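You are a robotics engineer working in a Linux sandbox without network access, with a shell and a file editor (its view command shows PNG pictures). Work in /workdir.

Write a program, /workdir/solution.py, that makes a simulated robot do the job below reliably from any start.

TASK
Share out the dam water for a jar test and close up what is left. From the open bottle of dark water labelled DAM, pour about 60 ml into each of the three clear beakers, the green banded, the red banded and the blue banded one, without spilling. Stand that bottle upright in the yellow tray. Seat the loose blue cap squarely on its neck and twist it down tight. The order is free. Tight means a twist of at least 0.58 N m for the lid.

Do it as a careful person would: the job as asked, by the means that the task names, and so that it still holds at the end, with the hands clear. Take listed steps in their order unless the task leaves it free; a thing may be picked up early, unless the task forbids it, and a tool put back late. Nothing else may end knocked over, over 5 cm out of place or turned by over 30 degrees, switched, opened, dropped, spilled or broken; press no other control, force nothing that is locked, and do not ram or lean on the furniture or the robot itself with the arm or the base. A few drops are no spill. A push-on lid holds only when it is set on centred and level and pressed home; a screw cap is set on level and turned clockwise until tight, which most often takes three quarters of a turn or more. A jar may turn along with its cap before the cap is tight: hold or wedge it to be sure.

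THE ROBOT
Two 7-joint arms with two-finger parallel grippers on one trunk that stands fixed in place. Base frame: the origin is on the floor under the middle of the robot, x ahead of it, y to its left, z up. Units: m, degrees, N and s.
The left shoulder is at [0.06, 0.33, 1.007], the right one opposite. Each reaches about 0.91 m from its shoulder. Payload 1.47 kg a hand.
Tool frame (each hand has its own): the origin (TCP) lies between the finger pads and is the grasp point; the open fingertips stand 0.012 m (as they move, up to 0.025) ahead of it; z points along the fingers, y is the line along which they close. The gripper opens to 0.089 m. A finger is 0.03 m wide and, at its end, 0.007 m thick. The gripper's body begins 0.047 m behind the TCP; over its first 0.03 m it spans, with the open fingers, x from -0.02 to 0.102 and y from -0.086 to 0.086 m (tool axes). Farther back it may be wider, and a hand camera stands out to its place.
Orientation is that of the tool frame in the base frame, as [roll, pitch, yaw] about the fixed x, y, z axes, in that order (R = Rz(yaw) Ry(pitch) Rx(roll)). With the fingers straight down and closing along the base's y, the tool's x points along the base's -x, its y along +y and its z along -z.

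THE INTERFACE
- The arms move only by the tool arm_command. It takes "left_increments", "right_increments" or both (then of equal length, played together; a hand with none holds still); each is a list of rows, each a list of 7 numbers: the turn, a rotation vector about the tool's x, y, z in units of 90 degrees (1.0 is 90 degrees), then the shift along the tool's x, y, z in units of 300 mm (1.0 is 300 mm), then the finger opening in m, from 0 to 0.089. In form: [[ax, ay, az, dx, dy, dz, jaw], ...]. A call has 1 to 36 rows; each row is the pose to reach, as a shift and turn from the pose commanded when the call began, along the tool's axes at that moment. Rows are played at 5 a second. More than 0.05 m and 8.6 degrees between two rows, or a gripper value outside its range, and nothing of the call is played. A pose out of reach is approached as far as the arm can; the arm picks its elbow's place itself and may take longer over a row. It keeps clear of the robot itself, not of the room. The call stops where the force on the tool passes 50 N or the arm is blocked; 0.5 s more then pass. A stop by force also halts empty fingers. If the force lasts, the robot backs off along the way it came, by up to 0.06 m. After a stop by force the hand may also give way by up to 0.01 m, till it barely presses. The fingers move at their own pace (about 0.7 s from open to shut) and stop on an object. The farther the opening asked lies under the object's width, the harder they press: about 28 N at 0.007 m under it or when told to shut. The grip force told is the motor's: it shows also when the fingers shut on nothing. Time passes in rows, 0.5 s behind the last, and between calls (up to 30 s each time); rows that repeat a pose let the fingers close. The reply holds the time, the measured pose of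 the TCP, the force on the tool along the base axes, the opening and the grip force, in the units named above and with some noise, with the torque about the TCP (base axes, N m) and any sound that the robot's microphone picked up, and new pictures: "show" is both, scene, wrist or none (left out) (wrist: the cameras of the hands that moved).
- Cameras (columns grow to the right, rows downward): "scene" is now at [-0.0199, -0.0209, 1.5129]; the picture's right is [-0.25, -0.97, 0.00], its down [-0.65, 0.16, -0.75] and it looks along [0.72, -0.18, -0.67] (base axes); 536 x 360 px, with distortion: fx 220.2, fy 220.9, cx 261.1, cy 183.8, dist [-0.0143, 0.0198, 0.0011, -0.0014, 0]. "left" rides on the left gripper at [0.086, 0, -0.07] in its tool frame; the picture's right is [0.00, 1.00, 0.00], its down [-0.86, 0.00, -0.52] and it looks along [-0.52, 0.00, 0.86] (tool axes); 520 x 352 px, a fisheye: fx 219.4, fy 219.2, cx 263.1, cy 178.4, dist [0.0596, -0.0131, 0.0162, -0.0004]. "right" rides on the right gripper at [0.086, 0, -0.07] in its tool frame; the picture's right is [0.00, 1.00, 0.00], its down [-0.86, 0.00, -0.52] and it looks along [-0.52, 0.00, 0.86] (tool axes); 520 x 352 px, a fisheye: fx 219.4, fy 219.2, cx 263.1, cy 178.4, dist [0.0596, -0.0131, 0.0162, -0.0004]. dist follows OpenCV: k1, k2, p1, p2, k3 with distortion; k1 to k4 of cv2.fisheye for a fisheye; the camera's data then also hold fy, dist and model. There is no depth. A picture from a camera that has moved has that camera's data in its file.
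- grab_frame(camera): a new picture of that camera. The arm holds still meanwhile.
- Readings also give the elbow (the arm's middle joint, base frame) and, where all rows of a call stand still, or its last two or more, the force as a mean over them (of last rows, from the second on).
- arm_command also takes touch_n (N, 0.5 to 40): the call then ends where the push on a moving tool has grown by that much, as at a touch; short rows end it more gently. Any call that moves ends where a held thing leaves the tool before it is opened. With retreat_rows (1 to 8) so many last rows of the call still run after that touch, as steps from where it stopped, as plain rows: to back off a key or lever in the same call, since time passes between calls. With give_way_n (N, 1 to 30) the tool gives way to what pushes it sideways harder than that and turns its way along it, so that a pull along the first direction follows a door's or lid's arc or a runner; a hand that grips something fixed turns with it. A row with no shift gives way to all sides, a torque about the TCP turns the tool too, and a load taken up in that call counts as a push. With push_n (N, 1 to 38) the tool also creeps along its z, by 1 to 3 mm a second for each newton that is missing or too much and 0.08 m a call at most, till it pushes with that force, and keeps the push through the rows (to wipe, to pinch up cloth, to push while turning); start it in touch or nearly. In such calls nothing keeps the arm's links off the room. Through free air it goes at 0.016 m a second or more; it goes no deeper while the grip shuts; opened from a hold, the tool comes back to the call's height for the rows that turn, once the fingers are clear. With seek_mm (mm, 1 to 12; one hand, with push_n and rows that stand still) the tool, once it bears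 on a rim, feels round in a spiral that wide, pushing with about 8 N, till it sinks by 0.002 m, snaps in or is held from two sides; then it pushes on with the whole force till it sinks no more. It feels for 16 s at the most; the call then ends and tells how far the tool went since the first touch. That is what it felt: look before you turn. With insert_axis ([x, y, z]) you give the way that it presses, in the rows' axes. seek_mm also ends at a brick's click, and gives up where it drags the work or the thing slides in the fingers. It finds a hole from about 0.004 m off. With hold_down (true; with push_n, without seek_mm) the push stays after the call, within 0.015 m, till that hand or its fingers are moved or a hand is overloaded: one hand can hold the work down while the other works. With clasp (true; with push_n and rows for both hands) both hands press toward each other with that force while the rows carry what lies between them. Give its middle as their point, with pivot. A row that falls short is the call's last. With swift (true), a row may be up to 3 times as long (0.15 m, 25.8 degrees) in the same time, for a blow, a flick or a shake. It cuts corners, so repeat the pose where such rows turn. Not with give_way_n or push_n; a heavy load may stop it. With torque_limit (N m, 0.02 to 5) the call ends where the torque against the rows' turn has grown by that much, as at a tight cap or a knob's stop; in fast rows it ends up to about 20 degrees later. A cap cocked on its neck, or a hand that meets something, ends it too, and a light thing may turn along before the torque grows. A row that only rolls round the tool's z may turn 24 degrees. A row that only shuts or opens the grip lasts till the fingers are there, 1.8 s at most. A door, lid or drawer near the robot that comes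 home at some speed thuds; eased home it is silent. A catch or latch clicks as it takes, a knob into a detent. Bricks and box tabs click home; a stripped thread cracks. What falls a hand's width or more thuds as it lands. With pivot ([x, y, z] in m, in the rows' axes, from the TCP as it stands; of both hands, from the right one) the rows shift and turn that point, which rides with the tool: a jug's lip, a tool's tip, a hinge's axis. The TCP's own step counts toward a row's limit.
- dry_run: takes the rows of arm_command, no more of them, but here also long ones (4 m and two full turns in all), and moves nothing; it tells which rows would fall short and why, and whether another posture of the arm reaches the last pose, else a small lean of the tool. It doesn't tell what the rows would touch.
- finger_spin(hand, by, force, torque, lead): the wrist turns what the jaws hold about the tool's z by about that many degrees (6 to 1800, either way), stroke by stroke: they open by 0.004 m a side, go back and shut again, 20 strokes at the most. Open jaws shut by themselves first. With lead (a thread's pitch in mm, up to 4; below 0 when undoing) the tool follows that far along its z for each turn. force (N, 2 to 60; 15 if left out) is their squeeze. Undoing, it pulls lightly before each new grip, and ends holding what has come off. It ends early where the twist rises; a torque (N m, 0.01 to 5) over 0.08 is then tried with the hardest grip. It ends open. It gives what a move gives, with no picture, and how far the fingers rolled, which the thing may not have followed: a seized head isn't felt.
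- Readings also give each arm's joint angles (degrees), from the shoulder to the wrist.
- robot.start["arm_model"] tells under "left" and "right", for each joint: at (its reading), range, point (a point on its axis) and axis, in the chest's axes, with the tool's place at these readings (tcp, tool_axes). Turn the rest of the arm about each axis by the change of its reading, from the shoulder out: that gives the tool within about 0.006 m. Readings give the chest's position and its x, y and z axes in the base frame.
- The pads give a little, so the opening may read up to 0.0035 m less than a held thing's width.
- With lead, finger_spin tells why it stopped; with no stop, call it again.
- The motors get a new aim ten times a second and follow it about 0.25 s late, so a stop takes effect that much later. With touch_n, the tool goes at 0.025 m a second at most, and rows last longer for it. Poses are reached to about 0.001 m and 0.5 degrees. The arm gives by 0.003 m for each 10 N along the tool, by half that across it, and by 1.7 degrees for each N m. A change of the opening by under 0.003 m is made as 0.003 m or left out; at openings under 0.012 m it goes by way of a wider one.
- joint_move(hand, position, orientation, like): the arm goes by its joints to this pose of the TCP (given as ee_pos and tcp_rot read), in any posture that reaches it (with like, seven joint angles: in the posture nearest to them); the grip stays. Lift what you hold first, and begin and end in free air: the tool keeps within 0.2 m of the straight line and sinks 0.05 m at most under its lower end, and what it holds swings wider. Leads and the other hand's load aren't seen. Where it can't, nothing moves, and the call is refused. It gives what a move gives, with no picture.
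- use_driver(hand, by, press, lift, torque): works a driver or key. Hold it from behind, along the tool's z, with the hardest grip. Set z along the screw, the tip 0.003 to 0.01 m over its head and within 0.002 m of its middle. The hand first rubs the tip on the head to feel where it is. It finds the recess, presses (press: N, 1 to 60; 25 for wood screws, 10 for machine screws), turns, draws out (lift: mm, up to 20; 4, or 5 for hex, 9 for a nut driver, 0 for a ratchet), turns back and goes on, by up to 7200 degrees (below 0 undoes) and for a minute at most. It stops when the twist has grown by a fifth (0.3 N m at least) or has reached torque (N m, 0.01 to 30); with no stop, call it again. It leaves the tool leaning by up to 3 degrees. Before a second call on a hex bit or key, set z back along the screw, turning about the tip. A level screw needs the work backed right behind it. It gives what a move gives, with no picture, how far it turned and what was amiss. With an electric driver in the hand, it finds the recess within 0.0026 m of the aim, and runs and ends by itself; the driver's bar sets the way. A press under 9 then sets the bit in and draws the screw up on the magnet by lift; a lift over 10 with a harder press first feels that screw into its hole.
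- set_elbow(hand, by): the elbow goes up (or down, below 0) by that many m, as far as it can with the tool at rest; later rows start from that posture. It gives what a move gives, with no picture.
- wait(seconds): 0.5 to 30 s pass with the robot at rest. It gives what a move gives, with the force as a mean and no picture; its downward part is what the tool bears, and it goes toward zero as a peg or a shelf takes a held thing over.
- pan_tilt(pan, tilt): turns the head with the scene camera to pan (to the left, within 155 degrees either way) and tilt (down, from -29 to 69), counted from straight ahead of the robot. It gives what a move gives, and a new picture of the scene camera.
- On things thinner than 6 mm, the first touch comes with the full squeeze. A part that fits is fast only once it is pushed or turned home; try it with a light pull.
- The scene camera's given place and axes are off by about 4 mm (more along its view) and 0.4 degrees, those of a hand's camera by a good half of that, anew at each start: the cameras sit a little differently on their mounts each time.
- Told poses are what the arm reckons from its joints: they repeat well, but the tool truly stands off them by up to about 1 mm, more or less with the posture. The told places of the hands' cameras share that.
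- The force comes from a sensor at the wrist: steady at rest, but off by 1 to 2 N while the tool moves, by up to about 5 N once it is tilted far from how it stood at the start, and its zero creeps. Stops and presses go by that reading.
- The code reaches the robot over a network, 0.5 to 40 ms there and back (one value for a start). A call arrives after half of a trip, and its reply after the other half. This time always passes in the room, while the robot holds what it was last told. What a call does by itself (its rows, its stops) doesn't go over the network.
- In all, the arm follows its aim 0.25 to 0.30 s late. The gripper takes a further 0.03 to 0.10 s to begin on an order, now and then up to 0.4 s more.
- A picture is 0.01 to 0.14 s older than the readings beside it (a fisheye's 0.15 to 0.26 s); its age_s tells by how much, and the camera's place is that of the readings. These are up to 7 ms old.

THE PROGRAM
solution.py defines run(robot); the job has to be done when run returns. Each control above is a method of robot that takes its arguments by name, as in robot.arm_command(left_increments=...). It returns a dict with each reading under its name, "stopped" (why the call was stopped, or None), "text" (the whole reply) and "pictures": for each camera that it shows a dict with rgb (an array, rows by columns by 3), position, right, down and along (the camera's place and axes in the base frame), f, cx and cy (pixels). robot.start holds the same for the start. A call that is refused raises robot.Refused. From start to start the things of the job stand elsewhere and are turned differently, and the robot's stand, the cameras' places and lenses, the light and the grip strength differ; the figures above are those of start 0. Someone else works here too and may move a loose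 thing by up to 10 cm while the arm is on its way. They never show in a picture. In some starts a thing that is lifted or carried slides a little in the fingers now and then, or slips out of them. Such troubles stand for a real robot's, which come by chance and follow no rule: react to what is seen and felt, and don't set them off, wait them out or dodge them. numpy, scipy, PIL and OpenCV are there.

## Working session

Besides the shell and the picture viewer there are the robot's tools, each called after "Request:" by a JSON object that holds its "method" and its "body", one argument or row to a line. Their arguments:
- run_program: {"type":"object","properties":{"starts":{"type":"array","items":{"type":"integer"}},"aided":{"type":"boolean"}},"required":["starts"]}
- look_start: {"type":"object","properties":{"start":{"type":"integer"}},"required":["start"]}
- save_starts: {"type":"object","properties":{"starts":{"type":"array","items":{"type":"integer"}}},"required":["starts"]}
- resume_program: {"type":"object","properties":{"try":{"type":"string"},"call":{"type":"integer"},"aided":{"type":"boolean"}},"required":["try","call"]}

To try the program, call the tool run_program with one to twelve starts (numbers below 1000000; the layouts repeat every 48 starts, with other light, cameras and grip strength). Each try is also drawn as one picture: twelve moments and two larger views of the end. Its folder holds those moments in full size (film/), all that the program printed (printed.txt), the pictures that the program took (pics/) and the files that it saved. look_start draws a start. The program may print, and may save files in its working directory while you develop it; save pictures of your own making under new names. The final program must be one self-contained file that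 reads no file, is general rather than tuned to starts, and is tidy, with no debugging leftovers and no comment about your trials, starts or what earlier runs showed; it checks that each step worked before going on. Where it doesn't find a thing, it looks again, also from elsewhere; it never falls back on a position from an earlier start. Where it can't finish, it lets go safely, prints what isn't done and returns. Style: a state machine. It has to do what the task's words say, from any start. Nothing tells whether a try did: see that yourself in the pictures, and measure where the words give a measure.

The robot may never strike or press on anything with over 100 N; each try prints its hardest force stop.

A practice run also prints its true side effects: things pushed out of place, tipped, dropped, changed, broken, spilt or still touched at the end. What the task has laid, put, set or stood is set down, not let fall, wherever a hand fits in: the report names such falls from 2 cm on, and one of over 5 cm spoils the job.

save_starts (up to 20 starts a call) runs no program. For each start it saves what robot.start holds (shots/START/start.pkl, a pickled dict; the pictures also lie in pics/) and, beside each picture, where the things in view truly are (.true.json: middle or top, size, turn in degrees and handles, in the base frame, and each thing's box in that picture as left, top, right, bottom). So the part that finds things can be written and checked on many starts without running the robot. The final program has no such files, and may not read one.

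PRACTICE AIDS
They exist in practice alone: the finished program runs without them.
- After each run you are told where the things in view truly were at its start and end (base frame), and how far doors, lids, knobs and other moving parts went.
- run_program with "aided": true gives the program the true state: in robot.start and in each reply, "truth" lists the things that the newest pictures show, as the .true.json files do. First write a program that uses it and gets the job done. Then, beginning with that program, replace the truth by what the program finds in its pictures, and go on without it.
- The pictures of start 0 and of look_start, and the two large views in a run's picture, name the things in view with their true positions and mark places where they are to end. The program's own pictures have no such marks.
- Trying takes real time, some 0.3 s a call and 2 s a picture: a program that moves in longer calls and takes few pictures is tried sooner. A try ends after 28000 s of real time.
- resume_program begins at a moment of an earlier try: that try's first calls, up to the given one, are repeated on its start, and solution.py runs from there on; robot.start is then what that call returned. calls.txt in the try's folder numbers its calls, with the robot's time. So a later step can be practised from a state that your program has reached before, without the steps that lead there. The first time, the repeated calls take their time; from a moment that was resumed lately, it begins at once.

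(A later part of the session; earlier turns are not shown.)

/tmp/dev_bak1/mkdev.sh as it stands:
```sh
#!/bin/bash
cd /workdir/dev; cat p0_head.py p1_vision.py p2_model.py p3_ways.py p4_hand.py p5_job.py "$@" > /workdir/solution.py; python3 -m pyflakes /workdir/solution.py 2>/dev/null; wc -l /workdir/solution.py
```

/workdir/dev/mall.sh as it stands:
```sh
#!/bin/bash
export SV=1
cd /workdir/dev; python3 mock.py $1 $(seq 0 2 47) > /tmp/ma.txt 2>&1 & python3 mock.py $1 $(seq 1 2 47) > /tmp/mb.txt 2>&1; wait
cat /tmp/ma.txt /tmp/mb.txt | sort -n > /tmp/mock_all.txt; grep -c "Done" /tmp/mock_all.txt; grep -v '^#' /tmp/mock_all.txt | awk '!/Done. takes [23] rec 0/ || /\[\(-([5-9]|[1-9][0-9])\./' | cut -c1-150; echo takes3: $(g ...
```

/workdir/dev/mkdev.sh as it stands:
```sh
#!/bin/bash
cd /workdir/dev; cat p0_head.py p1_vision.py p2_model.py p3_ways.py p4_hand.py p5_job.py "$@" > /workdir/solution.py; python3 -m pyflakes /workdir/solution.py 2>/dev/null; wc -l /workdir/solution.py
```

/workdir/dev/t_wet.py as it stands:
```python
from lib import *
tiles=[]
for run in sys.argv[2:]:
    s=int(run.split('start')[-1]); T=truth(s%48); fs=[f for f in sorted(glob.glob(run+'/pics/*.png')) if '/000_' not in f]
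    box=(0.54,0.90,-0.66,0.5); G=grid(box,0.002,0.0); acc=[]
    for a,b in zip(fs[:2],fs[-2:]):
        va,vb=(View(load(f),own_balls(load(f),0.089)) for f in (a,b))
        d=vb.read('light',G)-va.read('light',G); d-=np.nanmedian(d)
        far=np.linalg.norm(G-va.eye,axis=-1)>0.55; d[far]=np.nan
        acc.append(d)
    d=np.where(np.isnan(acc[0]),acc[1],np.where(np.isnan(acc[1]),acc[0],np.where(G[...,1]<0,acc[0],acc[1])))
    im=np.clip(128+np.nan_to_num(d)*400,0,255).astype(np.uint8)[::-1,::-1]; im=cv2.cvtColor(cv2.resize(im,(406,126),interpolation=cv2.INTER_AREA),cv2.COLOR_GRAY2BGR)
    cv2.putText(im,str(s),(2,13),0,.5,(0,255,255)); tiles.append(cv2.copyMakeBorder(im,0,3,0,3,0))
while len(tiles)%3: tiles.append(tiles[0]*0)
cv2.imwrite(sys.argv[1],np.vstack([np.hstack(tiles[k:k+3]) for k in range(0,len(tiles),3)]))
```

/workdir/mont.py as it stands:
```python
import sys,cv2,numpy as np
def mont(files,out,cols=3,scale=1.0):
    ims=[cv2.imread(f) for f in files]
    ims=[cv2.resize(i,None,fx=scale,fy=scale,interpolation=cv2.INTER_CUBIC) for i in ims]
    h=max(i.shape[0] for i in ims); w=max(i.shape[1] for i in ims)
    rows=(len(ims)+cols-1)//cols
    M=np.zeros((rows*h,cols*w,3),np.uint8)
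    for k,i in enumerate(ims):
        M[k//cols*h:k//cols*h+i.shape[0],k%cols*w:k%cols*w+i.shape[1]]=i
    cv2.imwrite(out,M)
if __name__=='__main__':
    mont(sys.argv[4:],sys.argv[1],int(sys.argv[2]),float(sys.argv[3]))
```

```bash
cd /workdir/dev; ./mall.sh; ./mall.sh -d; ./mkdev.sh; cp ../solution.py clean_v10.py
```

```text
48
13 Done. takes 2 rec 0 cap right sim 333 cpu 8 worst [(-7.7, 'bottle', 'left'), (-2.7, 'cap', 'left')]
19 Done. takes 2 rec 0 cap left sim 311 cpu 8 worst [(-5.2, 'bottle', 'right'), (-2.5, 'cap', 'left')]
32 Done. takes 2 rec 0 cap left sim 299 cpu 7 worst [(-5.7, 'bottle', 'left'), (-2.9, 'cap', 'left')]
36 Done. takes 2 rec 0 cap left sim 308 cpu 7 worst [(-6.0, 'bottle', 'right'), (-3.2, 'cap', 'left')]
39 Done. takes 2 rec 0 cap right sim 298 cpu 8 worst [(-10.1, 'bottle', 'right'), (-4.6, 'cap', 'right')]
41 Done. takes 2 rec 0 cap left sim 312 cpu 8 worst [(-9.0, 'bottle', 'right'), (-6.2, 'bottle', 'right')]
43 Done. takes 2 rec 0 cap right sim 296 cpu 7 worst [(-8.5, 'bottle', 'right'), (-4.7, 'cap', 'right')]
takes3: 6 11 24 27 33
144 pours; sv<.02 0 <.03 0 <.04 0 <.05 1 step>2.5 1 >4 0 lifted 6 aside {45: 17, 60: 126, 75: 1}
47
5 Not done: the cap is not tight; the bott takes 10 rec 11 cap None sim 512 cpu 36 worst [(-3.4, 'red', 'left'), (-2.5, 'blue', 'left')]
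9 Done. takes 2 rec 0 cap left sim 309 cpu 8 worst [(-6.6, 'bottle', 'right'), (-3.2, 'bottle', 'right')]
14 Done. takes 2 rec 0 cap right sim 308 cpu 9 worst [(-7.5, 'bottle', 'left'), (-4.6, 'bottle', 'left')]
22 Done. takes 2 rec 0 cap right sim 303 cpu 7 worst [(-5.5, 'bottle', 'left'), (-2.6, 'bottle', 'left')]
25 Done. takes 2 rec 0 cap left sim 300 cpu 7 worst [(-5.5, 'bottle', 'left'), (-3.3, 'cap', 'left')]
27 Done. takes 3 rec 0 cap right sim 326 cpu 9 worst [(-5.8, 'bottle', 'right'), (-3.1, 'bottle', 'left')]
36 Done. takes 2 rec 0 cap left sim 307 cpu 7 worst [(-6.1, 'bottle', 'right'), (-3.8, 'cap', 'left')]
39 Done. takes 2 rec 0 cap right sim 301 cpu 8 worst [(-7.3, 'bottle', 'right'), (-4.3, 'bottle', 'left')]
41 Done. takes 2 rec 0 cap left sim 314 cpu 8 worst [(-9.9, 'bottle', 'right'), (-6.2, 'bottle', 'right')]
43 Done. takes 2 rec 0 cap right sim 296 cpu 7 worst [(-6.5, 'bottle', 'right'), (-4.2, 'bottle', 'right')]
47 Done. takes 2 rec 0 cap left sim 300 cpu 9 worst [(-7.2, 'bottle', 'left'), (-3.2, 'bottle', 'left')]
takes3: 6 27 33
144 pours; sv<.02 0 <.03 0 <.04 0 <.05 2 step>2.5 1 >4 0 lifted 2 aside {45: 18, 60: 123, 75: 3}
# 19 right green -32 -45 0.0 sv 0.046 step 3.2
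1727 /workdir/solution.py
```

Request:
{"method": "run_program", "body": {
  "starts": [3107,3108,3109,3110,3111,3112,3113,3114,3115,3116,3117,3118]
}}

```text
start 3107: the program ran to its end; ended at 341 s after 197 calls; force stops 0; side effects: none; picture: runs/066_start3107/film.png
truly, at the start (base frame, m): sample bottle middle [0.746, -0.176, 0.946], turned -106.0 degrees; green banded beaker middle [0.753, -0.411, 0.925], turned 31.0 degrees; red banded beaker middle [0.625, -0.412, 0.925], turned 30.0 degrees; blue banded beaker middle [0.599, -0.259, 0.925], turned -105.0 degrees; yellow fittings tray top [0.664, 0.258, 0.883], turned 169.0 degrees; lid middle [0.63, -0.104, 0.888], turned 0.0 degrees
truly, at the end (base frame, m): sample bottle middle [0.657, 0.274, 0.95], turned -35.0 degrees; green banded beaker middle [0.753, -0.411, 0.925], turned 31.0 degrees; red banded beaker middle [0.625, -0.412, 0.925], turned 29.0 degrees; blue banded beaker middle [0.599, -0.259, 0.925], turned -105.0 degrees; yellow fittings tray top [0.664, 0.258, 0.883], turned 169.0 degrees; lid middle [0.657, 0.274, 1.013], turned 54.0 degrees; fittings tray middle [0.664, 0.258, 0.9], turned 169.0 degrees
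truly, parts that move: ball valve handle turns from 0 (shut) to 90 (open) degrees: -0 at the start, -0 to -0 on the way, -0 at the end; turbidity meter read button slides from 0 (shut) to 3 (open) mm: -0 at the start, -0 to -0 on the way, -0 at the end; turbidity meter zero button slides from 0 (shut) to 3 (open) mm: -0 at the start, -0 to -0 on the way, -0 at the end; elbows drawer slides from 0 (shut) to 368 (open) mm: 0 at the start, 0 to 0 on the way, 0 at the end; pump rollers turns from 0 (shut) to 360 (open) degrees: -0 at the start, -0 to -0 on the way, -0 at the end; dosing pump dose dial turns from 0 (shut) to 120 (open) degrees: -0 at the start, -0 to -0 on the way, -0 at the end; acidity meter read button slides from 0 (shut) to 3 (open) mm: -0 at the start, -0 to -0 on the way, -0 at the end; vials drawer slides from 0 (shut) to 368 (open) mm: 0 at the start, 0 to 0 on the way, 0 at the end
survey
take_bottle
pour
  the red beaker has 19 ml
  the red beaker has 39 ml
  the red beaker has 59 ml
pour
  the green beaker has 33 ml
  the green beaker has 45 ml
  the green beaker has 62 ml
pour
  the bottle has slid by 6 mm
pour
  the blue beaker has 39 ml
  the blue beaker has 60 ml
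pour
set_down
take_cap
steady_bottle
seat_cap
  the cap has slid by 7 mm
tighten
  the cap bears a twist of 0.65 N m
leave_bottle
take_bottle
stand_in_tray
survey
Done.

start 3108: the program ran to its end; ended at 678 s after 426 calls; force stops 0; side effects: spilled 5 ml or g; something was spilt; picture: runs/066_start3108/film.png
truly, at the start (base frame, m): sample bottle middle [0.681, 0.102, 0.946], turned -40.0 degrees; green banded beaker middle [0.671, -0.184, 0.925], turned 97.0 degrees; red banded beaker middle [0.679, -0.48, 0.925], turned 64.0 degrees; blue banded beaker middle [0.645, -0.298, 0.925], turned 164.0 degrees; yellow fittings tray top [0.721, 0.317, 0.883], turned -72.0 degrees
truly, at the end (base frame, m): sample bottle middle [0.721, 0.324, 0.95], turned -41.0 degrees; green banded beaker middle [0.671, -0.184, 0.925], turned 97.0 degrees; red banded beaker middle [0.679, -0.48, 0.925], turned 64.0 degrees; blue banded beaker middle [0.645, -0.298, 0.925], turned 164.0 degrees; yellow fittings tray top [0.721, 0.317, 0.883], turned -72.0 degrees; lid middle [0.721, 0.324, 1.013], turned 87.0 degrees; fittings tray middle [0.721, 0.317, 0.9], turned -72.0 degrees
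truly, parts that move: ball valve handle turns from 0 (shut) to 90 (open) degrees: -0 at the start, -0 to -0 on the way, -0 at the end; turbidity meter zero button slides from 0 (shut) to 3 (open) mm: -0 at the start, -0 to -0 on the way, -0 at the end; turbidity meter read button slides from 0 (shut) to 3 (open) mm: -0 at the start, -0 to -0 on the way, -0 at the end; elbows drawer slides from 0 (shut) to 368 (open) mm: 0 at the start, 0 to 0 on the way, 0 at the end; turbidity meter power button slides from 0 (shut) to 3 (open) mm: -0 at the start, -0 to -0 on the way, -0 at the end; pump rollers turns from 0 (shut) to 360 (open) degrees: -0 at the start, -0 to -0 on the way, -0 at the end; dosing pump dose dial turns from 0 (shut) to 120 (open) degrees: -0 at the start, -0 to -0 on the way, -0 at the end; acidity meter read button slides from 0 (shut) to 3 (open) mm: -0 at the start, -0 to -0 on the way, -0 at the end
survey
take_bottle
  the bottle has slid by 46 mm
pour
  the bottle has slid too far and has to be gripped anew
recover
survey
take_bottle
  the bottle has left the right hand
recover
survey
take_bottle
  the bottle has left the right hand
recover
survey
take_bottle
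pour
  the bottle has slid by 8 mm
pour
  the bottle has slid by 5 mm
pour
  the bottle has slid by 4 mm
pour
  the bottle has slid too far and has to be gripped anew
recover
  the bottle has slid by 6 mm
recover
survey
take_bottle
pour
  the bottle has slid by 10 mm
pour
  the bottle has slid by 4 mm
pour
  the red beaker has 8 ml
  the red beaker has 46 ml
  the red beaker has 61 ml
pour
  the green beaker has 41 ml
  the green beaker has 62 ml
pour
  the bottle has slid by 6 mm
pour
  the bottle has slid too far and has to be gripped anew
recover
survey
take_bottle
pour
  the blue beaker has 40 ml
  the blue beaker has 60 ml
pour
set_down
  no place to set the bottle down
recover
survey
take_bottle
  the bottle has slid by 38 mm
set_down
take_cap
steady_bottle
seat_cap
leave_bottle
take_bottle
set_down
steady_bottle
tighten
  the cap bears a twist of 0.65 N m
leave_bottle
take_bottle
stand_in_tray
survey
Done.

start 3109: the program ran to its end; ended at 374 s after 215 calls; force stops 0; side effects: none; picture: runs/066_start3109/film.png
truly, at the start (base frame, m): sample bottle middle [0.766, 0.278, 0.946], turned -127.0 degrees; green banded beaker middle [0.787, 0.053, 0.925], turned -91.0 degrees; red banded beaker middle [0.706, -0.158, 0.925], turned -111.0 degrees; blue banded beaker middle [0.615, -0.048, 0.925], turned 52.0 degrees; yellow fittings tray top [0.694, 0.547, 0.883], turned -127.0 degrees
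truly, at the end (base frame, m): sample bottle middle [0.691, 0.558, 0.95], turned -114.0 degrees; green banded beaker middle [0.787, 0.053, 0.925], turned -91.0 degrees; red banded beaker middle [0.706, -0.158, 0.925], turned -111.0 degrees; blue banded beaker middle [0.615, -0.048, 0.925], turned 52.0 degrees; yellow fittings tray top [0.694, 0.547, 0.883], turned -127.0 degrees; lid middle [0.691, 0.558, 1.013], turned 134.0 degrees
truly, parts that move: acidity meter read button slides from 0 (shut) to 3 (open) mm: -0 at the start, -0 to -0 on the way, -0 at the end; acidity meter power button slides from 0 (shut) to 3 (open) mm: -0 at the start, -0 to -0 on the way, -0 at the end; turbidity meter power button slides from 0 (shut) to 3 (open) mm: -0 at the start, -0 to -0 on the way, -0 at the end; electrode arm slides from 0 (shut) to 90 (open) mm: 0.1 at the start, 0.1 to 0.1 on the way, 0.1 at the end; ball valve handle turns from 0 (shut) to 90 (open) degrees: -0 at the start, -0 to -0 on the way, -0 at the end; turbidity meter read button slides from 0 (shut) to 3 (open) mm: -0 at the start, -0 to -0 on the way, -0 at the end; turbidity meter zero button slides from 0 (shut) to 3 (open) mm: -0 at the start, -0 to -0 on the way, -0 at the end; turbidity meter lid turns from 0 (shut) to 100 (open) degrees: -0 at the start, -0 to -0 on the way, -0 at the end
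survey
take_bottle
pour
  the red beaker has 13 ml
  the red beaker has 43 ml
  the red beaker has 62 ml
pour
  the blue beaker has 34 ml
  the blue beaker has 54 ml
  the blue beaker has 58 ml
pour
  the green beaker has 47 ml
  the green beaker has 60 ml
  the bottle has slid by 2 mm
pour
set_down
take_cap
steady_bottle
seat_cap
tighten
  the cap bears a twist of 0.64 N m
leave_bottle
take_bottle
  the bottle has left the left hand
recover
survey
take_bottle
stand_in_tray
survey
Done.

start 3110: the program ran to its end; ended at 335 s after 185 calls; force stops 0; side effects: none; picture: runs/066_start3110/film.png
truly, at the start (base frame, m): sample bottle middle [0.649, 0.025, 0.946], turned -84.0 degrees; green banded beaker middle [0.785, -0.04, 0.925], turned 127.0 degrees; red banded beaker middle [0.742, -0.233, 0.925], turned -148.0 degrees; blue banded beaker middle [0.613, 0.136, 0.925], turned -77.0 degrees; yellow fittings tray top [0.648, 0.573, 0.883], turned 93.0 degrees
truly, at the end (base frame, m): sample bottle middle [0.648, 0.584, 0.95], turned -48.0 degrees; green banded beaker middle [0.785, -0.04, 0.925], turned 127.0 degrees; red banded beaker middle [0.742, -0.233, 0.925], turned -148.0 degrees; blue banded beaker middle [0.613, 0.136, 0.925], turned -77.0 degrees; yellow fittings tray top [0.648, 0.573, 0.883], turned 93.0 degrees; lid middle [0.648, 0.584, 1.013], turned 79.0 degrees
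truly, parts that move: ball valve handle turns from 0 (shut) to 90 (open) degrees: -0 at the start, -0 to -0 on the way, -0 at the end; turbidity meter read button slides from 0 (shut) to 3 (open) mm: -0 at the start, -0 to -0 on the way, -0 at the end; turbidity meter zero button slides from 0 (shut) to 3 (open) mm: -0 at the start, -0 to -0 on the way, -0 at the end; turbidity meter power button slides from 0 (shut) to 3 (open) mm: -0 at the start, -0 to -0 on the way, -0 at the end; pump rollers turns from 0 (shut) to 360 (open) degrees: -0 at the start, -0 to -0 on the way, -0 at the end; dosing pump dose dial turns from 0 (shut) to 120 (open) degrees: -0 at the start, -0 to -0 on the way, -0 at the end; elbows drawer slides from 0 (shut) to 368 (open) mm: 0 at the start, 0 to 0 on the way, 0 at the end; left glassware cupboard door turns from 0 (shut) to 100 (open) degrees: 0 at the start, 0 to 0 on the way, 0 at the end
survey
take_bottle
pour
  the green beaker has 15 ml
  the green beaker has 46 ml
  the green beaker has 58 ml
pour
  the red beaker has 39 ml
  the red beaker has 62 ml
pour
  the blue beaker has 39 ml
  the blue beaker has 61 ml
pour
set_down
take_cap
steady_bottle
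seat_cap
tighten
  the cap bears a twist of 0.72 N m
leave_bottle
take_bottle
stand_in_tray
survey
Done.

start 3111: the program ran to its end; ended at 321 s after 182 calls; force stops 0; side effects: none; picture: runs/066_start3111/film.png
truly, at the start (base frame, m): sample bottle middle [0.788, -0.04, 0.946], turned -110.0 degrees; green banded beaker middle [0.584, -0.1, 0.925], turned -9.0 degrees; red banded beaker middle [0.637, -0.492, 0.925], turned 7.0 degrees; blue banded beaker middle [0.59, -0.339, 0.925], turned -159.0 degrees; yellow fittings tray top [0.694, 0.243, 0.883], turned 51.0 degrees
truly, at the end (base frame, m): sample bottle middle [0.699, 0.244, 0.95], turned -52.0 degrees; green banded beaker middle [0.584, -0.1, 0.925], turned -9.0 degrees; red banded beaker middle [0.637, -0.492, 0.925], turned 7.0 degrees; blue banded beaker middle [0.59, -0.339, 0.925], turned -159.0 degrees; yellow fittings tray top [0.694, 0.243, 0.883], turned 51.0 degrees; lid middle [0.699, 0.244, 1.013], turned -62.0 degrees; fittings tray middle [0.694, 0.243, 0.9], turned 51.0 degrees
truly, parts that move: ball valve handle turns from 0 (shut) to 90 (open) degrees: -0 at the start, -0 to -0 on the way, -0 at the end; turbidity meter read button slides from 0 (shut) to 3 (open) mm: -0 at the start, -0 to -0 on the way, -0 at the end; turbidity meter zero button slides from 0 (shut) to 3 (open) mm: -0 at the start, -0 to -0 on the way, -0 at the end; elbows drawer slides from 0 (shut) to 368 (open) mm: 0 at the start, 0 to 0 on the way, 0 at the end; turbidity meter power button slides from 0 (shut) to 3 (open) mm: -0 at the start, -0 to -0 on the way, -0 at the end; acidity meter read button slides from 0 (shut) to 3 (open) mm: -0 at the start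, -0 to -0 on the way, -0 at the end
survey
take_bottle
pour
  the red beaker has 12 ml
  the red beaker has 48 ml
  the red beaker has 57 ml
pour
  the green beaker has 43 ml
  the green beaker has 61 ml
pour
  the blue beaker has 40 ml
  the blue beaker has 56 ml
pour
set_down
take_cap
steady_bottle
seat_cap
tighten
  the cap bears a twist of 0.64 N m
leave_bottle
take_bottle
stand_in_tray
survey
Done.

start 3112: the program ran to its end; ended at 334 s after 185 calls; force stops 0; side effects: none; picture: runs/066_start3112/film.png
truly, at the start (base frame, m): sample bottle middle [0.716, 0.16, 0.946], turned -80.0 degrees; green banded beaker middle [0.744, -0.018, 0.925], turned -76.0 degrees; red banded beaker middle [0.795, -0.23, 0.925], turned 95.0 degrees; blue banded beaker middle [0.588, -0.034, 0.925], turned 108.0 degrees; yellow fittings tray top [0.692, 0.366, 0.883], turned -160.0 degrees
truly, at the end (base frame, m): sample bottle middle [0.695, 0.37, 0.95], turned -72.0 degrees; green banded beaker middle [0.744, -0.018, 0.925], turned -76.0 degrees; red banded beaker middle [0.795, -0.23, 0.925], turned 95.0 degrees; blue banded beaker middle [0.588, -0.034, 0.925], turned 108.0 degrees; yellow fittings tray top [0.692, 0.366, 0.883], turned -160.0 degrees; lid middle [0.695, 0.37, 1.013], turned -139.0 degrees; fittings tray middle [0.692, 0.366, 0.9], turned -160.0 degrees
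truly, parts that move: turbidity meter power button slides from 0 (shut) to 3 (open) mm: -0 at the start, -0 to -0 on the way, -0 at the end; turbidity meter zero button slides from 0 (shut) to 3 (open) mm: -0 at the start, -0 to -0 on the way, -0 at the end; ball valve handle turns from 0 (shut) to 90 (open) degrees: -0 at the start, -0 to -0 on the way, -0 at the end; pump rollers turns from 0 (shut) to 360 (open) degrees: -0 at the start, -0 to -0 on the way, -0 at the end; dosing pump dose dial turns from 0 (shut) to 120 (open) degrees: -0 at the start, -0 to -0 on the way, -0 at the end; elbows drawer slides from 0 (shut) to 368 (open) mm: 0 at the start, 0 to 0 on the way, 0 at the end; turbidity meter read button slides from 0 (shut) to 3 (open) mm: -0 at the start, -0 to -0 on the way, -0 at the end; left glassware cupboard door turns from 0 (shut) to 100 (open) degrees: 0 at the start, 0 to 0 on the way, 0 at the end
survey
take_bottle
pour
  the red beaker has 12 ml
  the red beaker has 44 ml
  the red beaker has 56 ml
pour
  the green beaker has 45 ml
  the green beaker has 60 ml
pour
  the blue beaker has 37 ml
  the blue beaker has 57 ml
pour
set_down
take_cap
steady_bottle
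seat_cap
tighten
  the cap bears a twist of 0.65 N m
leave_bottle
take_bottle
stand_in_tray
survey
Done.

start 3113: the program ran to its end; ended at 575 s after 320 calls; force stops 0; side effects: none; picture: runs/066_start3113/film.png
truly, at the start (base frame, m): sample bottle middle [0.769, -0.175, 0.946], turned 14.0 degrees; green banded beaker middle [0.662, -0.339, 0.925], turned -137.0 degrees; red banded beaker middle [0.666, -0.562, 0.925], turned 74.0 degrees; blue banded beaker middle [0.639, -0.22, 0.925], turned 167.0 degrees; yellow fittings tray top [0.634, 0.128, 0.883], turned 91.0 degrees; fittings tray middle [0.634, 0.128, 0.9], turned 91.0 degrees; lid middle [0.63, -0.101, 0.888], turned 0.0 degrees; lid middle [0.9, 0.054, 1.008], turned -90.0 degrees; lid middle [0.9, 0.159, 1.008], turned -90.0 degrees; pH four buffer bottle middle [0.9, 0.054, 0.946], turned -90.0 degrees
truly, at the end (base frame, m): sample bottle middle [0.641, 0.128, 0.95], turned 78.0 degrees; green banded beaker middle [0.662, -0.339, 0.925], turned -137.0 degrees; red banded beaker middle [0.666, -0.562, 0.925], turned 74.0 degrees; blue banded beaker middle [0.639, -0.22, 0.925], turned 167.0 degrees; yellow fittings tray top [0.634, 0.128, 0.883], turned 91.0 degrees; lid middle [0.641, 0.128, 1.013], turned 69.0 degrees; fittings tray middle [0.634, 0.128, 0.9], turned 91.0 degrees
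truly, parts that move: ball valve handle turns from 0 (shut) to 90 (open) degrees: -0 at the start, -0 to -0 on the way, -0 at the end; turbidity meter read button slides from 0 (shut) to 3 (open) mm: -0 at the start, -0 to -0 on the way, -0 at the end; turbidity meter zero button slides from 0 (shut) to 3 (open) mm: -0 at the start, -0 to -0 on the way, -0 at the end; elbows drawer slides from 0 (shut) to 368 (open) mm: 0 at the start, 0 to 0 on the way, 0 at the end; turbidity meter power button slides from 0 (shut) to 3 (open) mm: -0 at the start, -0 to -0 on the way, -0 at the end; vials drawer slides from 0 (shut) to 368 (open) mm: 0 at the start, 0 to 0 on the way, 0 at the end
survey
take_bottle
  the right hand has no clear way to the bottle
recover
survey
take_bottle
  the right hand has no clear way to the bottle
recover
survey
take_bottle
  the right hand has no clear way to the bottle
recover
survey
take_bottle
pour
  the red beaker has 11 ml
  the red beaker has 50 ml
  the red beaker has 56 ml
pour
  the blue beaker has 35 ml
  the blue beaker has 58 ml
pour
  the green beaker has 37 ml
  the green beaker has 58 ml
pour
set_down
  the bottle has slid by 2 mm
set_down
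take_cap
steady_bottle
seat_cap
  the right hand has no clear way to the bottle
recover
survey
take_bottle
set_down
  no place to set the bottle down
recover
  the bottle has slid by 7 mm
recover
survey
take_bottle
  the bottle has slid by 2 mm
set_down
take_cap
steady_bottle
seat_cap
tighten
  the cap bears a twist of 0.70 N m
leave_bottle
take_bottle
stand_in_tray
survey
Done.

start 3114: the program ran to its end; ended at 385 s after 226 calls; force stops 0; side effects: none; picture: runs/066_start3114/film.png
truly, at the start (base frame, m): sample bottle middle [0.78, -0.074, 0.946], turned 104.0 degrees; green banded beaker middle [0.637, -0.159, 0.925], turned 80.0 degrees; red banded beaker middle [0.631, -0.277, 0.925], turned -99.0 degrees; blue banded beaker middle [0.733, -0.262, 0.925], turned 171.0 degrees; yellow fittings tray top [0.709, 0.312, 0.883], turned -2.0 degrees; lid middle [0.63, 0.028, 0.888], turned 0.0 degrees
truly, at the end (base frame, m): sample bottle middle [0.711, 0.313, 0.95], turned -138.0 degrees; green banded beaker middle [0.637, -0.159, 0.925], turned 80.0 degrees; red banded beaker middle [0.631, -0.277, 0.925], turned -99.0 degrees; blue banded beaker middle [0.733, -0.262, 0.925], turned 171.0 degrees; yellow fittings tray top [0.709, 0.312, 0.883], turned -2.0 degrees; lid middle [0.711, 0.313, 1.013], turned -58.0 degrees; fittings tray middle [0.709, 0.312, 0.9], turned -2.0 degrees
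truly, parts that move: ball valve handle turns from 0 (shut) to 90 (open) degrees: -0 at the start, -0 to -0 on the way, -0 at the end; turbidity meter read button slides from 0 (shut) to 3 (open) mm: -0 at the start, -0 to -0 on the way, -0 at the end; turbidity meter zero button slides from 0 (shut) to 3 (open) mm: -0 at the start, -0 to -0 on the way, -0 at the end; elbows drawer slides from 0 (shut) to 368 (open) mm: 0 at the start, 0 to 0 on the way, 0 at the end; pump rollers turns from 0 (shut) to 360 (open) degrees: -0 at the start, -0 to -0 on the way, -0 at the end; acidity meter read button slides from 0 (shut) to 3 (open) mm: -0 at the start, -0 to -0 on the way, -0 at the end; acidity meter power button slides from 0 (shut) to 3 (open) mm: -0 at the start, -0 to -0 on the way, -0 at the end; turbidity meter power button slides from 0 (shut) to 3 (open) mm: -0 at the start, -0 to -0 on the way, -0 at the end
survey
take_bottle
pour
  the bottle has slid by 2 mm
pour
  the blue beaker has 9 ml
  the blue beaker has 47 ml
  the blue beaker has 63 ml
pour
  the bottle has slid by 11 mm
pour
  the red beaker has 39 ml
  the red beaker has 64 ml
pour
  the green beaker has 35 ml
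  the green beaker has 54 ml
  the green beaker has 57 ml
pour
set_down
  the bottle has slid by 3 mm
set_down
take_cap
steady_bottle
seat_cap
tighten
  the cap bears a twist of 0.70 N m
leave_bottle
take_bottle
  the bottle has left the left hand
recover
survey
take_bottle
stand_in_tray
survey
Done.

start 3115: the program ran to its end; ended at 353 s after 194 calls; force stops 0; side effects: none; picture: runs/066_start3115/film.png
truly, at the start (base frame, m): sample bottle middle [0.745, -0.185, 0.946], turned 35.0 degrees; green banded beaker middle [0.613, -0.148, 0.925], turned 67.0 degrees; red banded beaker middle [0.631, -0.587, 0.925], turned -5.0 degrees; blue banded beaker middle [0.591, -0.331, 0.925], turned 79.0 degrees; yellow fittings tray top [0.681, 0.31, 0.883], turned 91.0 degrees
truly, at the end (base frame, m): sample bottle middle [0.691, 0.323, 0.95], turned 29.0 degrees; green banded beaker middle [0.613, -0.148, 0.925], turned 67.0 degrees; red banded beaker middle [0.631, -0.587, 0.925], turned -5.0 degrees; blue banded beaker middle [0.591, -0.331, 0.925], turned 79.0 degrees; yellow fittings tray top [0.681, 0.31, 0.883], turned 91.0 degrees; lid middle [0.691, 0.323, 1.013], turned 91.0 degrees; fittings tray middle [0.681, 0.31, 0.9], turned 91.0 degrees
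truly, parts that move: ball valve handle turns from 0 (shut) to 90 (open) degrees: -0 at the start, -0 to -0 on the way, -0 at the end; pump rollers turns from 0 (shut) to 360 (open) degrees: -0 at the start, -0 to -0 on the way, -0 at the end; turbidity meter read button slides from 0 (shut) to 3 (open) mm: -0 at the start, -0 to -0 on the way, -0 at the end; turbidity meter zero button slides from 0 (shut) to 3 (open) mm: -0 at the start, -0 to -0 on the way, -0 at the end; elbows drawer slides from 0 (shut) to 368 (open) mm: 0 at the start, 0 to 0 on the way, 0 at the end; turbidity meter power button slides from 0 (shut) to 3 (open) mm: -0 at the start, -0 to -0 on the way, -0 at the end; vials drawer slides from 0 (shut) to 368 (open) mm: 0 at the start, 0 to 0 on the way, 0 at the end; acidity meter read button slides from 0 (shut) to 3 (open) mm: -0 at the start, -0 to -0 on the way, -0 at the end
survey
take_bottle
pour
  the red beaker has 15 ml
  the red beaker has 51 ml
  the red beaker has 62 ml
pour
  the green beaker has 46 ml
  the green beaker has 63 ml
pour
  the blue beaker has 41 ml
  the blue beaker has 61 ml
pour
set_down
  the bottle has slid by 5 mm
set_down
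take_cap
steady_bottle
seat_cap
tighten
  the cap bears a twist of 0.66 N m
leave_bottle
take_bottle
stand_in_tray
  the bottle has slid by 7 mm
stand_in_tray
survey
Done.

start 3116: the program ran to its end; ended at 343 s after 188 calls; force stops 0; side effects: none; picture: runs/066_start3116/film.png
truly, at the start (base frame, m): sample bottle middle [0.782, 0.138, 0.946], turned -2.0 degrees; green banded beaker middle [0.801, -0.236, 0.925], turned -58.0 degrees; red banded beaker middle [0.686, -0.444, 0.925], turned -162.0 degrees; blue banded beaker middle [0.756, -0.015, 0.925], turned -123.0 degrees; yellow fittings tray top [0.751, 0.386, 0.883], turned -124.0 degrees
truly, at the end (base frame, m): sample bottle middle [0.754, 0.385, 0.95], turned 31.0 degrees; green banded beaker middle [0.801, -0.236, 0.925], turned -58.0 degrees; red banded beaker middle [0.686, -0.444, 0.925], turned -162.0 degrees; blue banded beaker middle [0.756, -0.015, 0.925], turned -123.0 degrees; yellow fittings tray top [0.751, 0.386, 0.883], turned -124.0 degrees; lid middle [0.754, 0.385, 1.012], turned 94.0 degrees; fittings tray middle [0.751, 0.386, 0.9], turned -124.0 degrees
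truly, parts that move: turbidity meter power button slides from 0 (shut) to 3 (open) mm: -0 at the start, -0 to -0 on the way, -0 at the end; turbidity meter zero button slides from 0 (shut) to 3 (open) mm: -0 at the start, -0 to -0 on the way, -0 at the end; ball valve handle turns from 0 (shut) to 90 (open) degrees: -0 at the start, -0 to -0 on the way, -0 at the end; elbows drawer slides from 0 (shut) to 368 (open) mm: 0 at the start, 0 to 0 on the way, 0 at the end; pump rollers turns from 0 (shut) to 360 (open) degrees: -0 at the start, -0 to -0 on the way, -0 at the end; dosing pump dose dial turns from 0 (shut) to 120 (open) degrees: -0 at the start, -0 to -0 on the way, -0 at the end; turbidity meter read button slides from 0 (shut) to 3 (open) mm: -0 at the start, -0 to -0 on the way, -0 at the end; acidity meter read button slides from 0 (shut) to 3 (open) mm: -0 at the start, -0 to -0 on the way, -0 at the end
survey
take_bottle
pour
  the green beaker has 12 ml
  the green beaker has 47 ml
  the green beaker has 63 ml
pour
  the blue beaker has 40 ml
  the blue beaker has 60 ml
pour
  the red beaker has 38 ml
  the red beaker has 62 ml
pour
set_down
take_cap
steady_bottle
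seat_cap
tighten
  the cap bears a twist of 0.86 N m
leave_bottle
take_bottle
stand_in_tray
survey
Done.

start 3117: the program ran to its end; ended at 511 s after 300 calls; force stops 0; side effects: none; picture: runs/066_start3117/film.png
truly, at the start (base frame, m): sample bottle middle [0.662, -0.071, 0.946], turned 5.0 degrees; green banded beaker middle [0.761, -0.105, 0.925], turned 70.0 degrees; red banded beaker middle [0.697, -0.488, 0.925], turned 7.0 degrees; blue banded beaker middle [0.611, -0.309, 0.925], turned 168.0 degrees; yellow fittings tray top [0.711, 0.341, 0.883], turned 105.0 degrees; lid middle [0.63, 0.013, 0.888], turned 0.0 degrees
truly, at the end (base frame, m): sample bottle middle [0.717, 0.346, 0.95], turned 31.0 degrees; green banded beaker middle [0.761, -0.105, 0.925], turned 70.0 degrees; red banded beaker middle [0.697, -0.488, 0.925], turned 7.0 degrees; blue banded beaker middle [0.611, -0.309, 0.925], turned 168.0 degrees; yellow fittings tray top [0.711, 0.341, 0.883], turned 105.0 degrees; lid middle [0.717, 0.346, 1.013], turned -98.0 degrees; fittings tray middle [0.711, 0.341, 0.9], turned 105.0 degrees
truly, parts that move: ball valve handle turns from 0 (shut) to 90 (open) degrees: -0 at the start, -0 to -0 on the way, -0 at the end; turbidity meter read button slides from 0 (shut) to 3 (open) mm: -0 at the start, -0 to -0 on the way, -0 at the end; turbidity meter zero button slides from 0 (shut) to 3 (open) mm: -0 at the start, -0 to -0 on the way, -0 at the end; elbows drawer slides from 0 (shut) to 368 (open) mm: 0 at the start, 0 to 0 on the way, 0 at the end; pump rollers turns from 0 (shut) to 360 (open) degrees: -0 at the start, -0 to -0 on the way, -0 at the end; turbidity meter power button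 slides from 0 (shut) to 3 (open) mm: -0 at the start, -0 to -0 on the way, -0 at the end; acidity meter read button slides from 0 (shut) to 3 (open) mm: -0 at the start, -0 to -0 on the way, -0 at the end; acidity meter power button slides from 0 (shut) to 3 (open) mm: -0 at the start, -0 to -0 on the way, -0 at the end
survey
take_bottle
pour
  the red beaker has 11 ml
  the red beaker has 48 ml
  the red beaker has 58 ml
pour
  the bottle has slid by 2 mm
pour
  the bottle has slid by 11 mm
pour
  the bottle has slid by 4 mm
pour
  the bottle has slid too far and has to be gripped anew
recover
survey
take_bottle
  the bottle has slid by 49 mm
pour
  the bottle has slid too far and has to be gripped anew
recover
survey
take_bottle
  the bottle has slid by 7 mm
pour
  the bottle has slid by 5 mm
pour
  the bottle has slid by 5 mm
pour
  the bottle has slid too far and has to be gripped anew
recover
survey
take_bottle
  the bottle has slid by 4 mm
pour
  the blue beaker has 41 ml
  the blue beaker has 58 ml
pour
  the green beaker has 39 ml
  the green beaker has 59 ml
pour
set_down
take_cap
steady_bottle
seat_cap
tighten
  the cap bears a twist of 0.85 N m
leave_bottle
take_bottle
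  the bottle has slid by 5 mm
stand_in_tray
  the bottle has slid by 5 mm
stand_in_tray
survey
Done.

start 3118: the program ran to its end; ended at 324 s after 192 calls; force stops 0; side effects: none; picture: runs/066_start3118/film.png
truly, at the start (base frame, m): sample bottle middle [0.801, -0.156, 0.946], turned 30.0 degrees; green banded beaker middle [0.759, -0.435, 0.925], turned -6.0 degrees; red banded beaker middle [0.637, -0.483, 0.925], turned 33.0 degrees; blue banded beaker middle [0.682, -0.311, 0.925], turned 50.0 degrees; yellow fittings tray top [0.721, 0.172, 0.883], turned 118.0 degrees
truly, at the end (base frame, m): sample bottle middle [0.721, 0.184, 0.95], turned 62.0 degrees; green banded beaker middle [0.759, -0.435, 0.925], turned -6.0 degrees; red banded beaker middle [0.637, -0.483, 0.925], turned 33.0 degrees; blue banded beaker middle [0.682, -0.311, 0.925], turned 50.0 degrees; yellow fittings tray top [0.721, 0.172, 0.883], turned 118.0 degrees; lid middle [0.721, 0.184, 1.013], turned 165.0 degrees; fittings tray middle [0.721, 0.172, 0.9], turned 118.0 degrees
truly, parts that move: ball valve handle turns from 0 (shut) to 90 (open) degrees: -0 at the start, -0 to -0 on the way, -0 at the end; turbidity meter read button slides from 0 (shut) to 3 (open) mm: -0 at the start, -0 to -0 on the way, -0 at the end; turbidity meter zero button slides from 0 (shut) to 3 (open) mm: -0 at the start, -0 to -0 on the way, -0 at the end; elbows drawer slides from 0 (shut) to 368 (open) mm: 0 at the start, 0 to 0 on the way, 0 at the end; pump rollers turns from 0 (shut) to 360 (open) degrees: -0 at the start, -0 to -0 on the way, -0 at the end; dosing pump dose dial turns from 0 (shut) to 120 (open) degrees: -0 at the start, -0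 to -0 on the way, -0 at the end; turbidity meter power button slides from 0 (shut) to 3 (open) mm: -0 at the start, -0 to -0 on the way, -0 at the end
survey
take_bottle
pour
  the red beaker has 17 ml
  the red beaker has 43 ml
  the red beaker has 60 ml
pour
  the green beaker has 35 ml
  the green beaker has 53 ml
  the green beaker has 59 ml
pour
  the bottle has slid by 5 mm
pour
  the blue beaker has 39 ml
  the blue beaker has 61 ml
pour
set_down
take_cap
steady_bottle
seat_cap
  the cap has slid by 2 mm
  the cap has slid by 4 mm
tighten
  the cap bears a twist of 0.69 N m
leave_bottle
take_bottle
  the bottle has slid by 32 mm
stand_in_tray
survey
Done.
```

```bash
cd /workdir/runs/066_start3108; sed -n 1,95p calls.txt | tr '\n' ';'; echo; ls pics/*.png | head -60 | xargs -n1 basename | tr '\n' ' '; cd /workdir/dev; python3 t_wet.py /tmp/wet.png ../runs/066_start*; sed -n '/def recover/,$p' p5_job.py
```

```text
1 3.9 s joint_move;2 7.7 s joint_move;3 7.7 s grab_frame;4 7.8 s grab_frame;5 13.1 s joint_move;6 16.2 s joint_move;7 16.2 s grab_frame;8 16.7 s dry_run;9 17.7 s arm_command;10 17.7 s grab_frame;11 19.9 s arm_command;12 19.9 s grab_frame;13 22.4 s arm_command;14 22.4 s grab_frame;15 24.6 s arm_command;16 24.6 s grab_frame;17 26.9 s arm_command;18 26.9 s grab_frame;19 28.6 s arm_command;20 29.0 s dry_run;21 31.6 s arm_command;22 31.6 s grab_frame;23 33.7 s arm_command;24 40.6 s arm_command;25 42.2 s arm_command;26 44.2 s arm_command;27 44.2 s grab_frame;28 46.9 s joint_move;29 49.5 s joint_move;30 52.1 s joint_move;31 52.1 s grab_frame;32 52.2 s grab_frame;33 57.4 s joint_move;34 60.6 s joint_move;35 60.7 s grab_frame;36 61.3 s dry_run;37 63.0 s arm_command;38 63.1 s grab_frame;39 65.2 s arm_command;40 65.3 s grab_frame;41 67.8 s arm_command;42 67.8 s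 grab_frame;43 69.9 s arm_command;44 70.0 s grab_frame;45 72.1 s arm_command;46 73.2 s arm_command;47 74.8 s arm_command;48 76.0 s arm_command;49 77.6 s arm_command;50 81.8 s joint_move;51 84.4 s joint_move;52 87.0 s joint_move;53 87.0 s grab_frame;54 87.1 s grab_frame;55 92.1 s joint_move;56 94.5 s joint_move;57 94.6 s grab_frame;58 95.0 s dry_run;59 96.0 s arm_command;60 96.0 s grab_frame;61 98.2 s arm_command;62 98.3 s grab_frame;63 100.7 s arm_command;64 100.8 s grab_frame;65 102.9 s arm_command;66 102.9 s grab_frame;67 104.9 s arm_command;68 106.1 s arm_command;69 107.7 s arm_command;70 108.8 s arm_command;71 110.0 s arm_command;72 111.8 s arm_command;73 116.0 s joint_move;74 118.6 s joint_move;75 121.2 s joint_move;76 121.2 s grab_frame;77 121.3 s grab_frame;78 126.5 s joint_move;79 128.9 s joint_move;80 129.0 s grab_frame;81 129.6 s dry_run;82 130.5 s arm_command;83 130.6 s grab_frame;84 132.8 s arm_command;85 132.8 s grab_frame;86 135.3 s arm_command;87 135.3 s grab_frame;88 137.4 s arm_command;89 137.4 s grab_frame;90 139.7 s arm_command;91 139.7 s grab_frame;92 140.4 s dry_run;93 140.7 s dry_run;94 141.1 s dry_run;95 146.7 s arm_command;
000_left.png 000_right.png 000_scene.png 004_right.png 005_left.png 009_right.png 012_right.png 015_right.png 017_right.png 019_right.png 022_right.png 026_right.png 033_right.png 039_right.png 040_left.png 044_right.png 048_right.png 050_right.png 052_right.png 055_right.png 067_right.png 068_left.png 072_right.png 075_right.png 078_right.png 080_right.png 082_right.png 095_right.png 096_left.png 100_right.png 103_right.png 105_right.png 108_right.png 110_right.png 112_right.png 118_right.png 124_right.png 128_right.png 136_right.png 141_right.png 144_right.png 148_right.png 154_right.png 159_right.png 160_left.png 164_right.png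 167_right.png 169_right.png 171_right.png 173_right.png 175_right.png 181_right.png 188_right.png 191_right.png 198_right.png 202_right.png 209_right.png 215_right.png 222_right.png 228_right.png     def recover(self):
        """Lift the hands clear and put down what they carry, to start afresh."""
        for hand in sorted(self.hands, key=lambda hand: -hand.pose.p[2]):
            if hand.load and hand.load_height() < 0.004:
                hand.let_go()
            elif hand.load == 'cap' and hand.feel(0.015, PULL):
                hand.let_go()
                self.cap = 'seated'
            if hand.load != 'bottle':
                self.back_off(hand)
        for hand in sorted(self.hands, key=lambda hand: hand.load is not None):
            if hand.load:
                ways = [way for spot in self.free_spots() for way in ways_to_set(hand, hand.grip, spot)]
                if self.cap == 'tight':
                    ways += [way for spot in self.free_spots() if spot[0] > self.room.edge + 0.09
                             for way in ways_to_lay(hand, hand.grip, spot)]
                plan = self.plan(hand, ways, 'here', CAP_JAW if hand.load == 'cap' else OPEN, (hand.load,))
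                if plan is None:
                    raise Stuck(f'no place to put the {hand.load} down')
                if not self.put_down(hand, plan):
                    return 'recover'
            self.park(hand)
        return 'survey'

    def give_up(self):
        """Leave everything standing safely when a step keeps failing."""
        for _ in range(3):
            if self.attempt('recover') != 'recover':
                break
        return 'finish'


def run(robot):
    Job(robot).run()
```

View /tmp/wet.png

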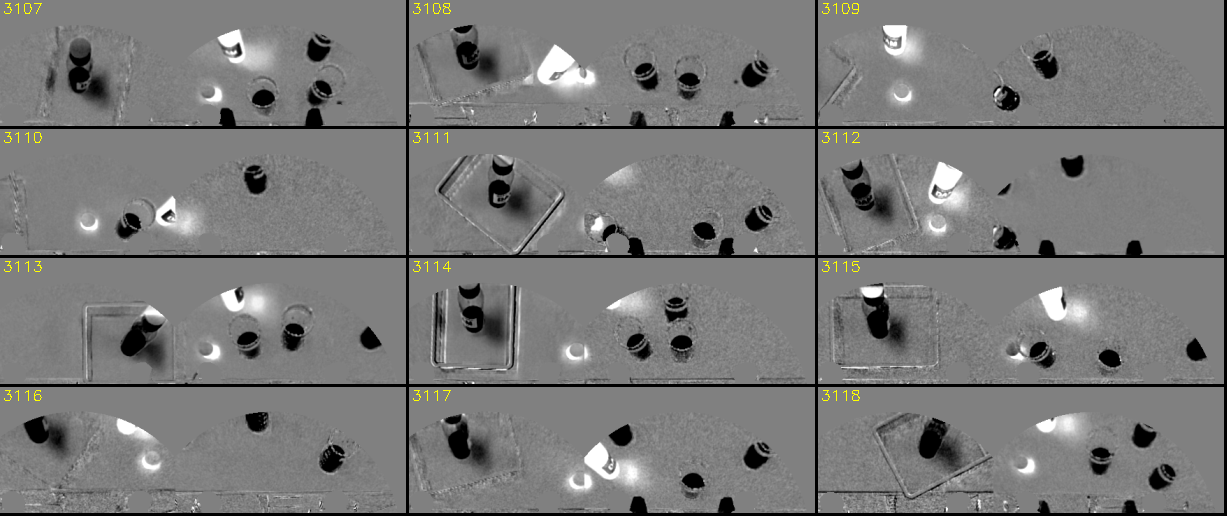

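```bash
cd /workdir/runs/066_start3108/pics; python3 /workdir/mont.py /tmp/m.png 4 0.8 009_right.png 022_right.png 026_right.png 033_right.png 044_right.png 048_right.png 055_right.png 067_right.png 072_right.png 075_right.png 082_right.png 095_right.png 100_right.png 103_right.png 110_right.png 112_right.png
```

```text
(no output)
```

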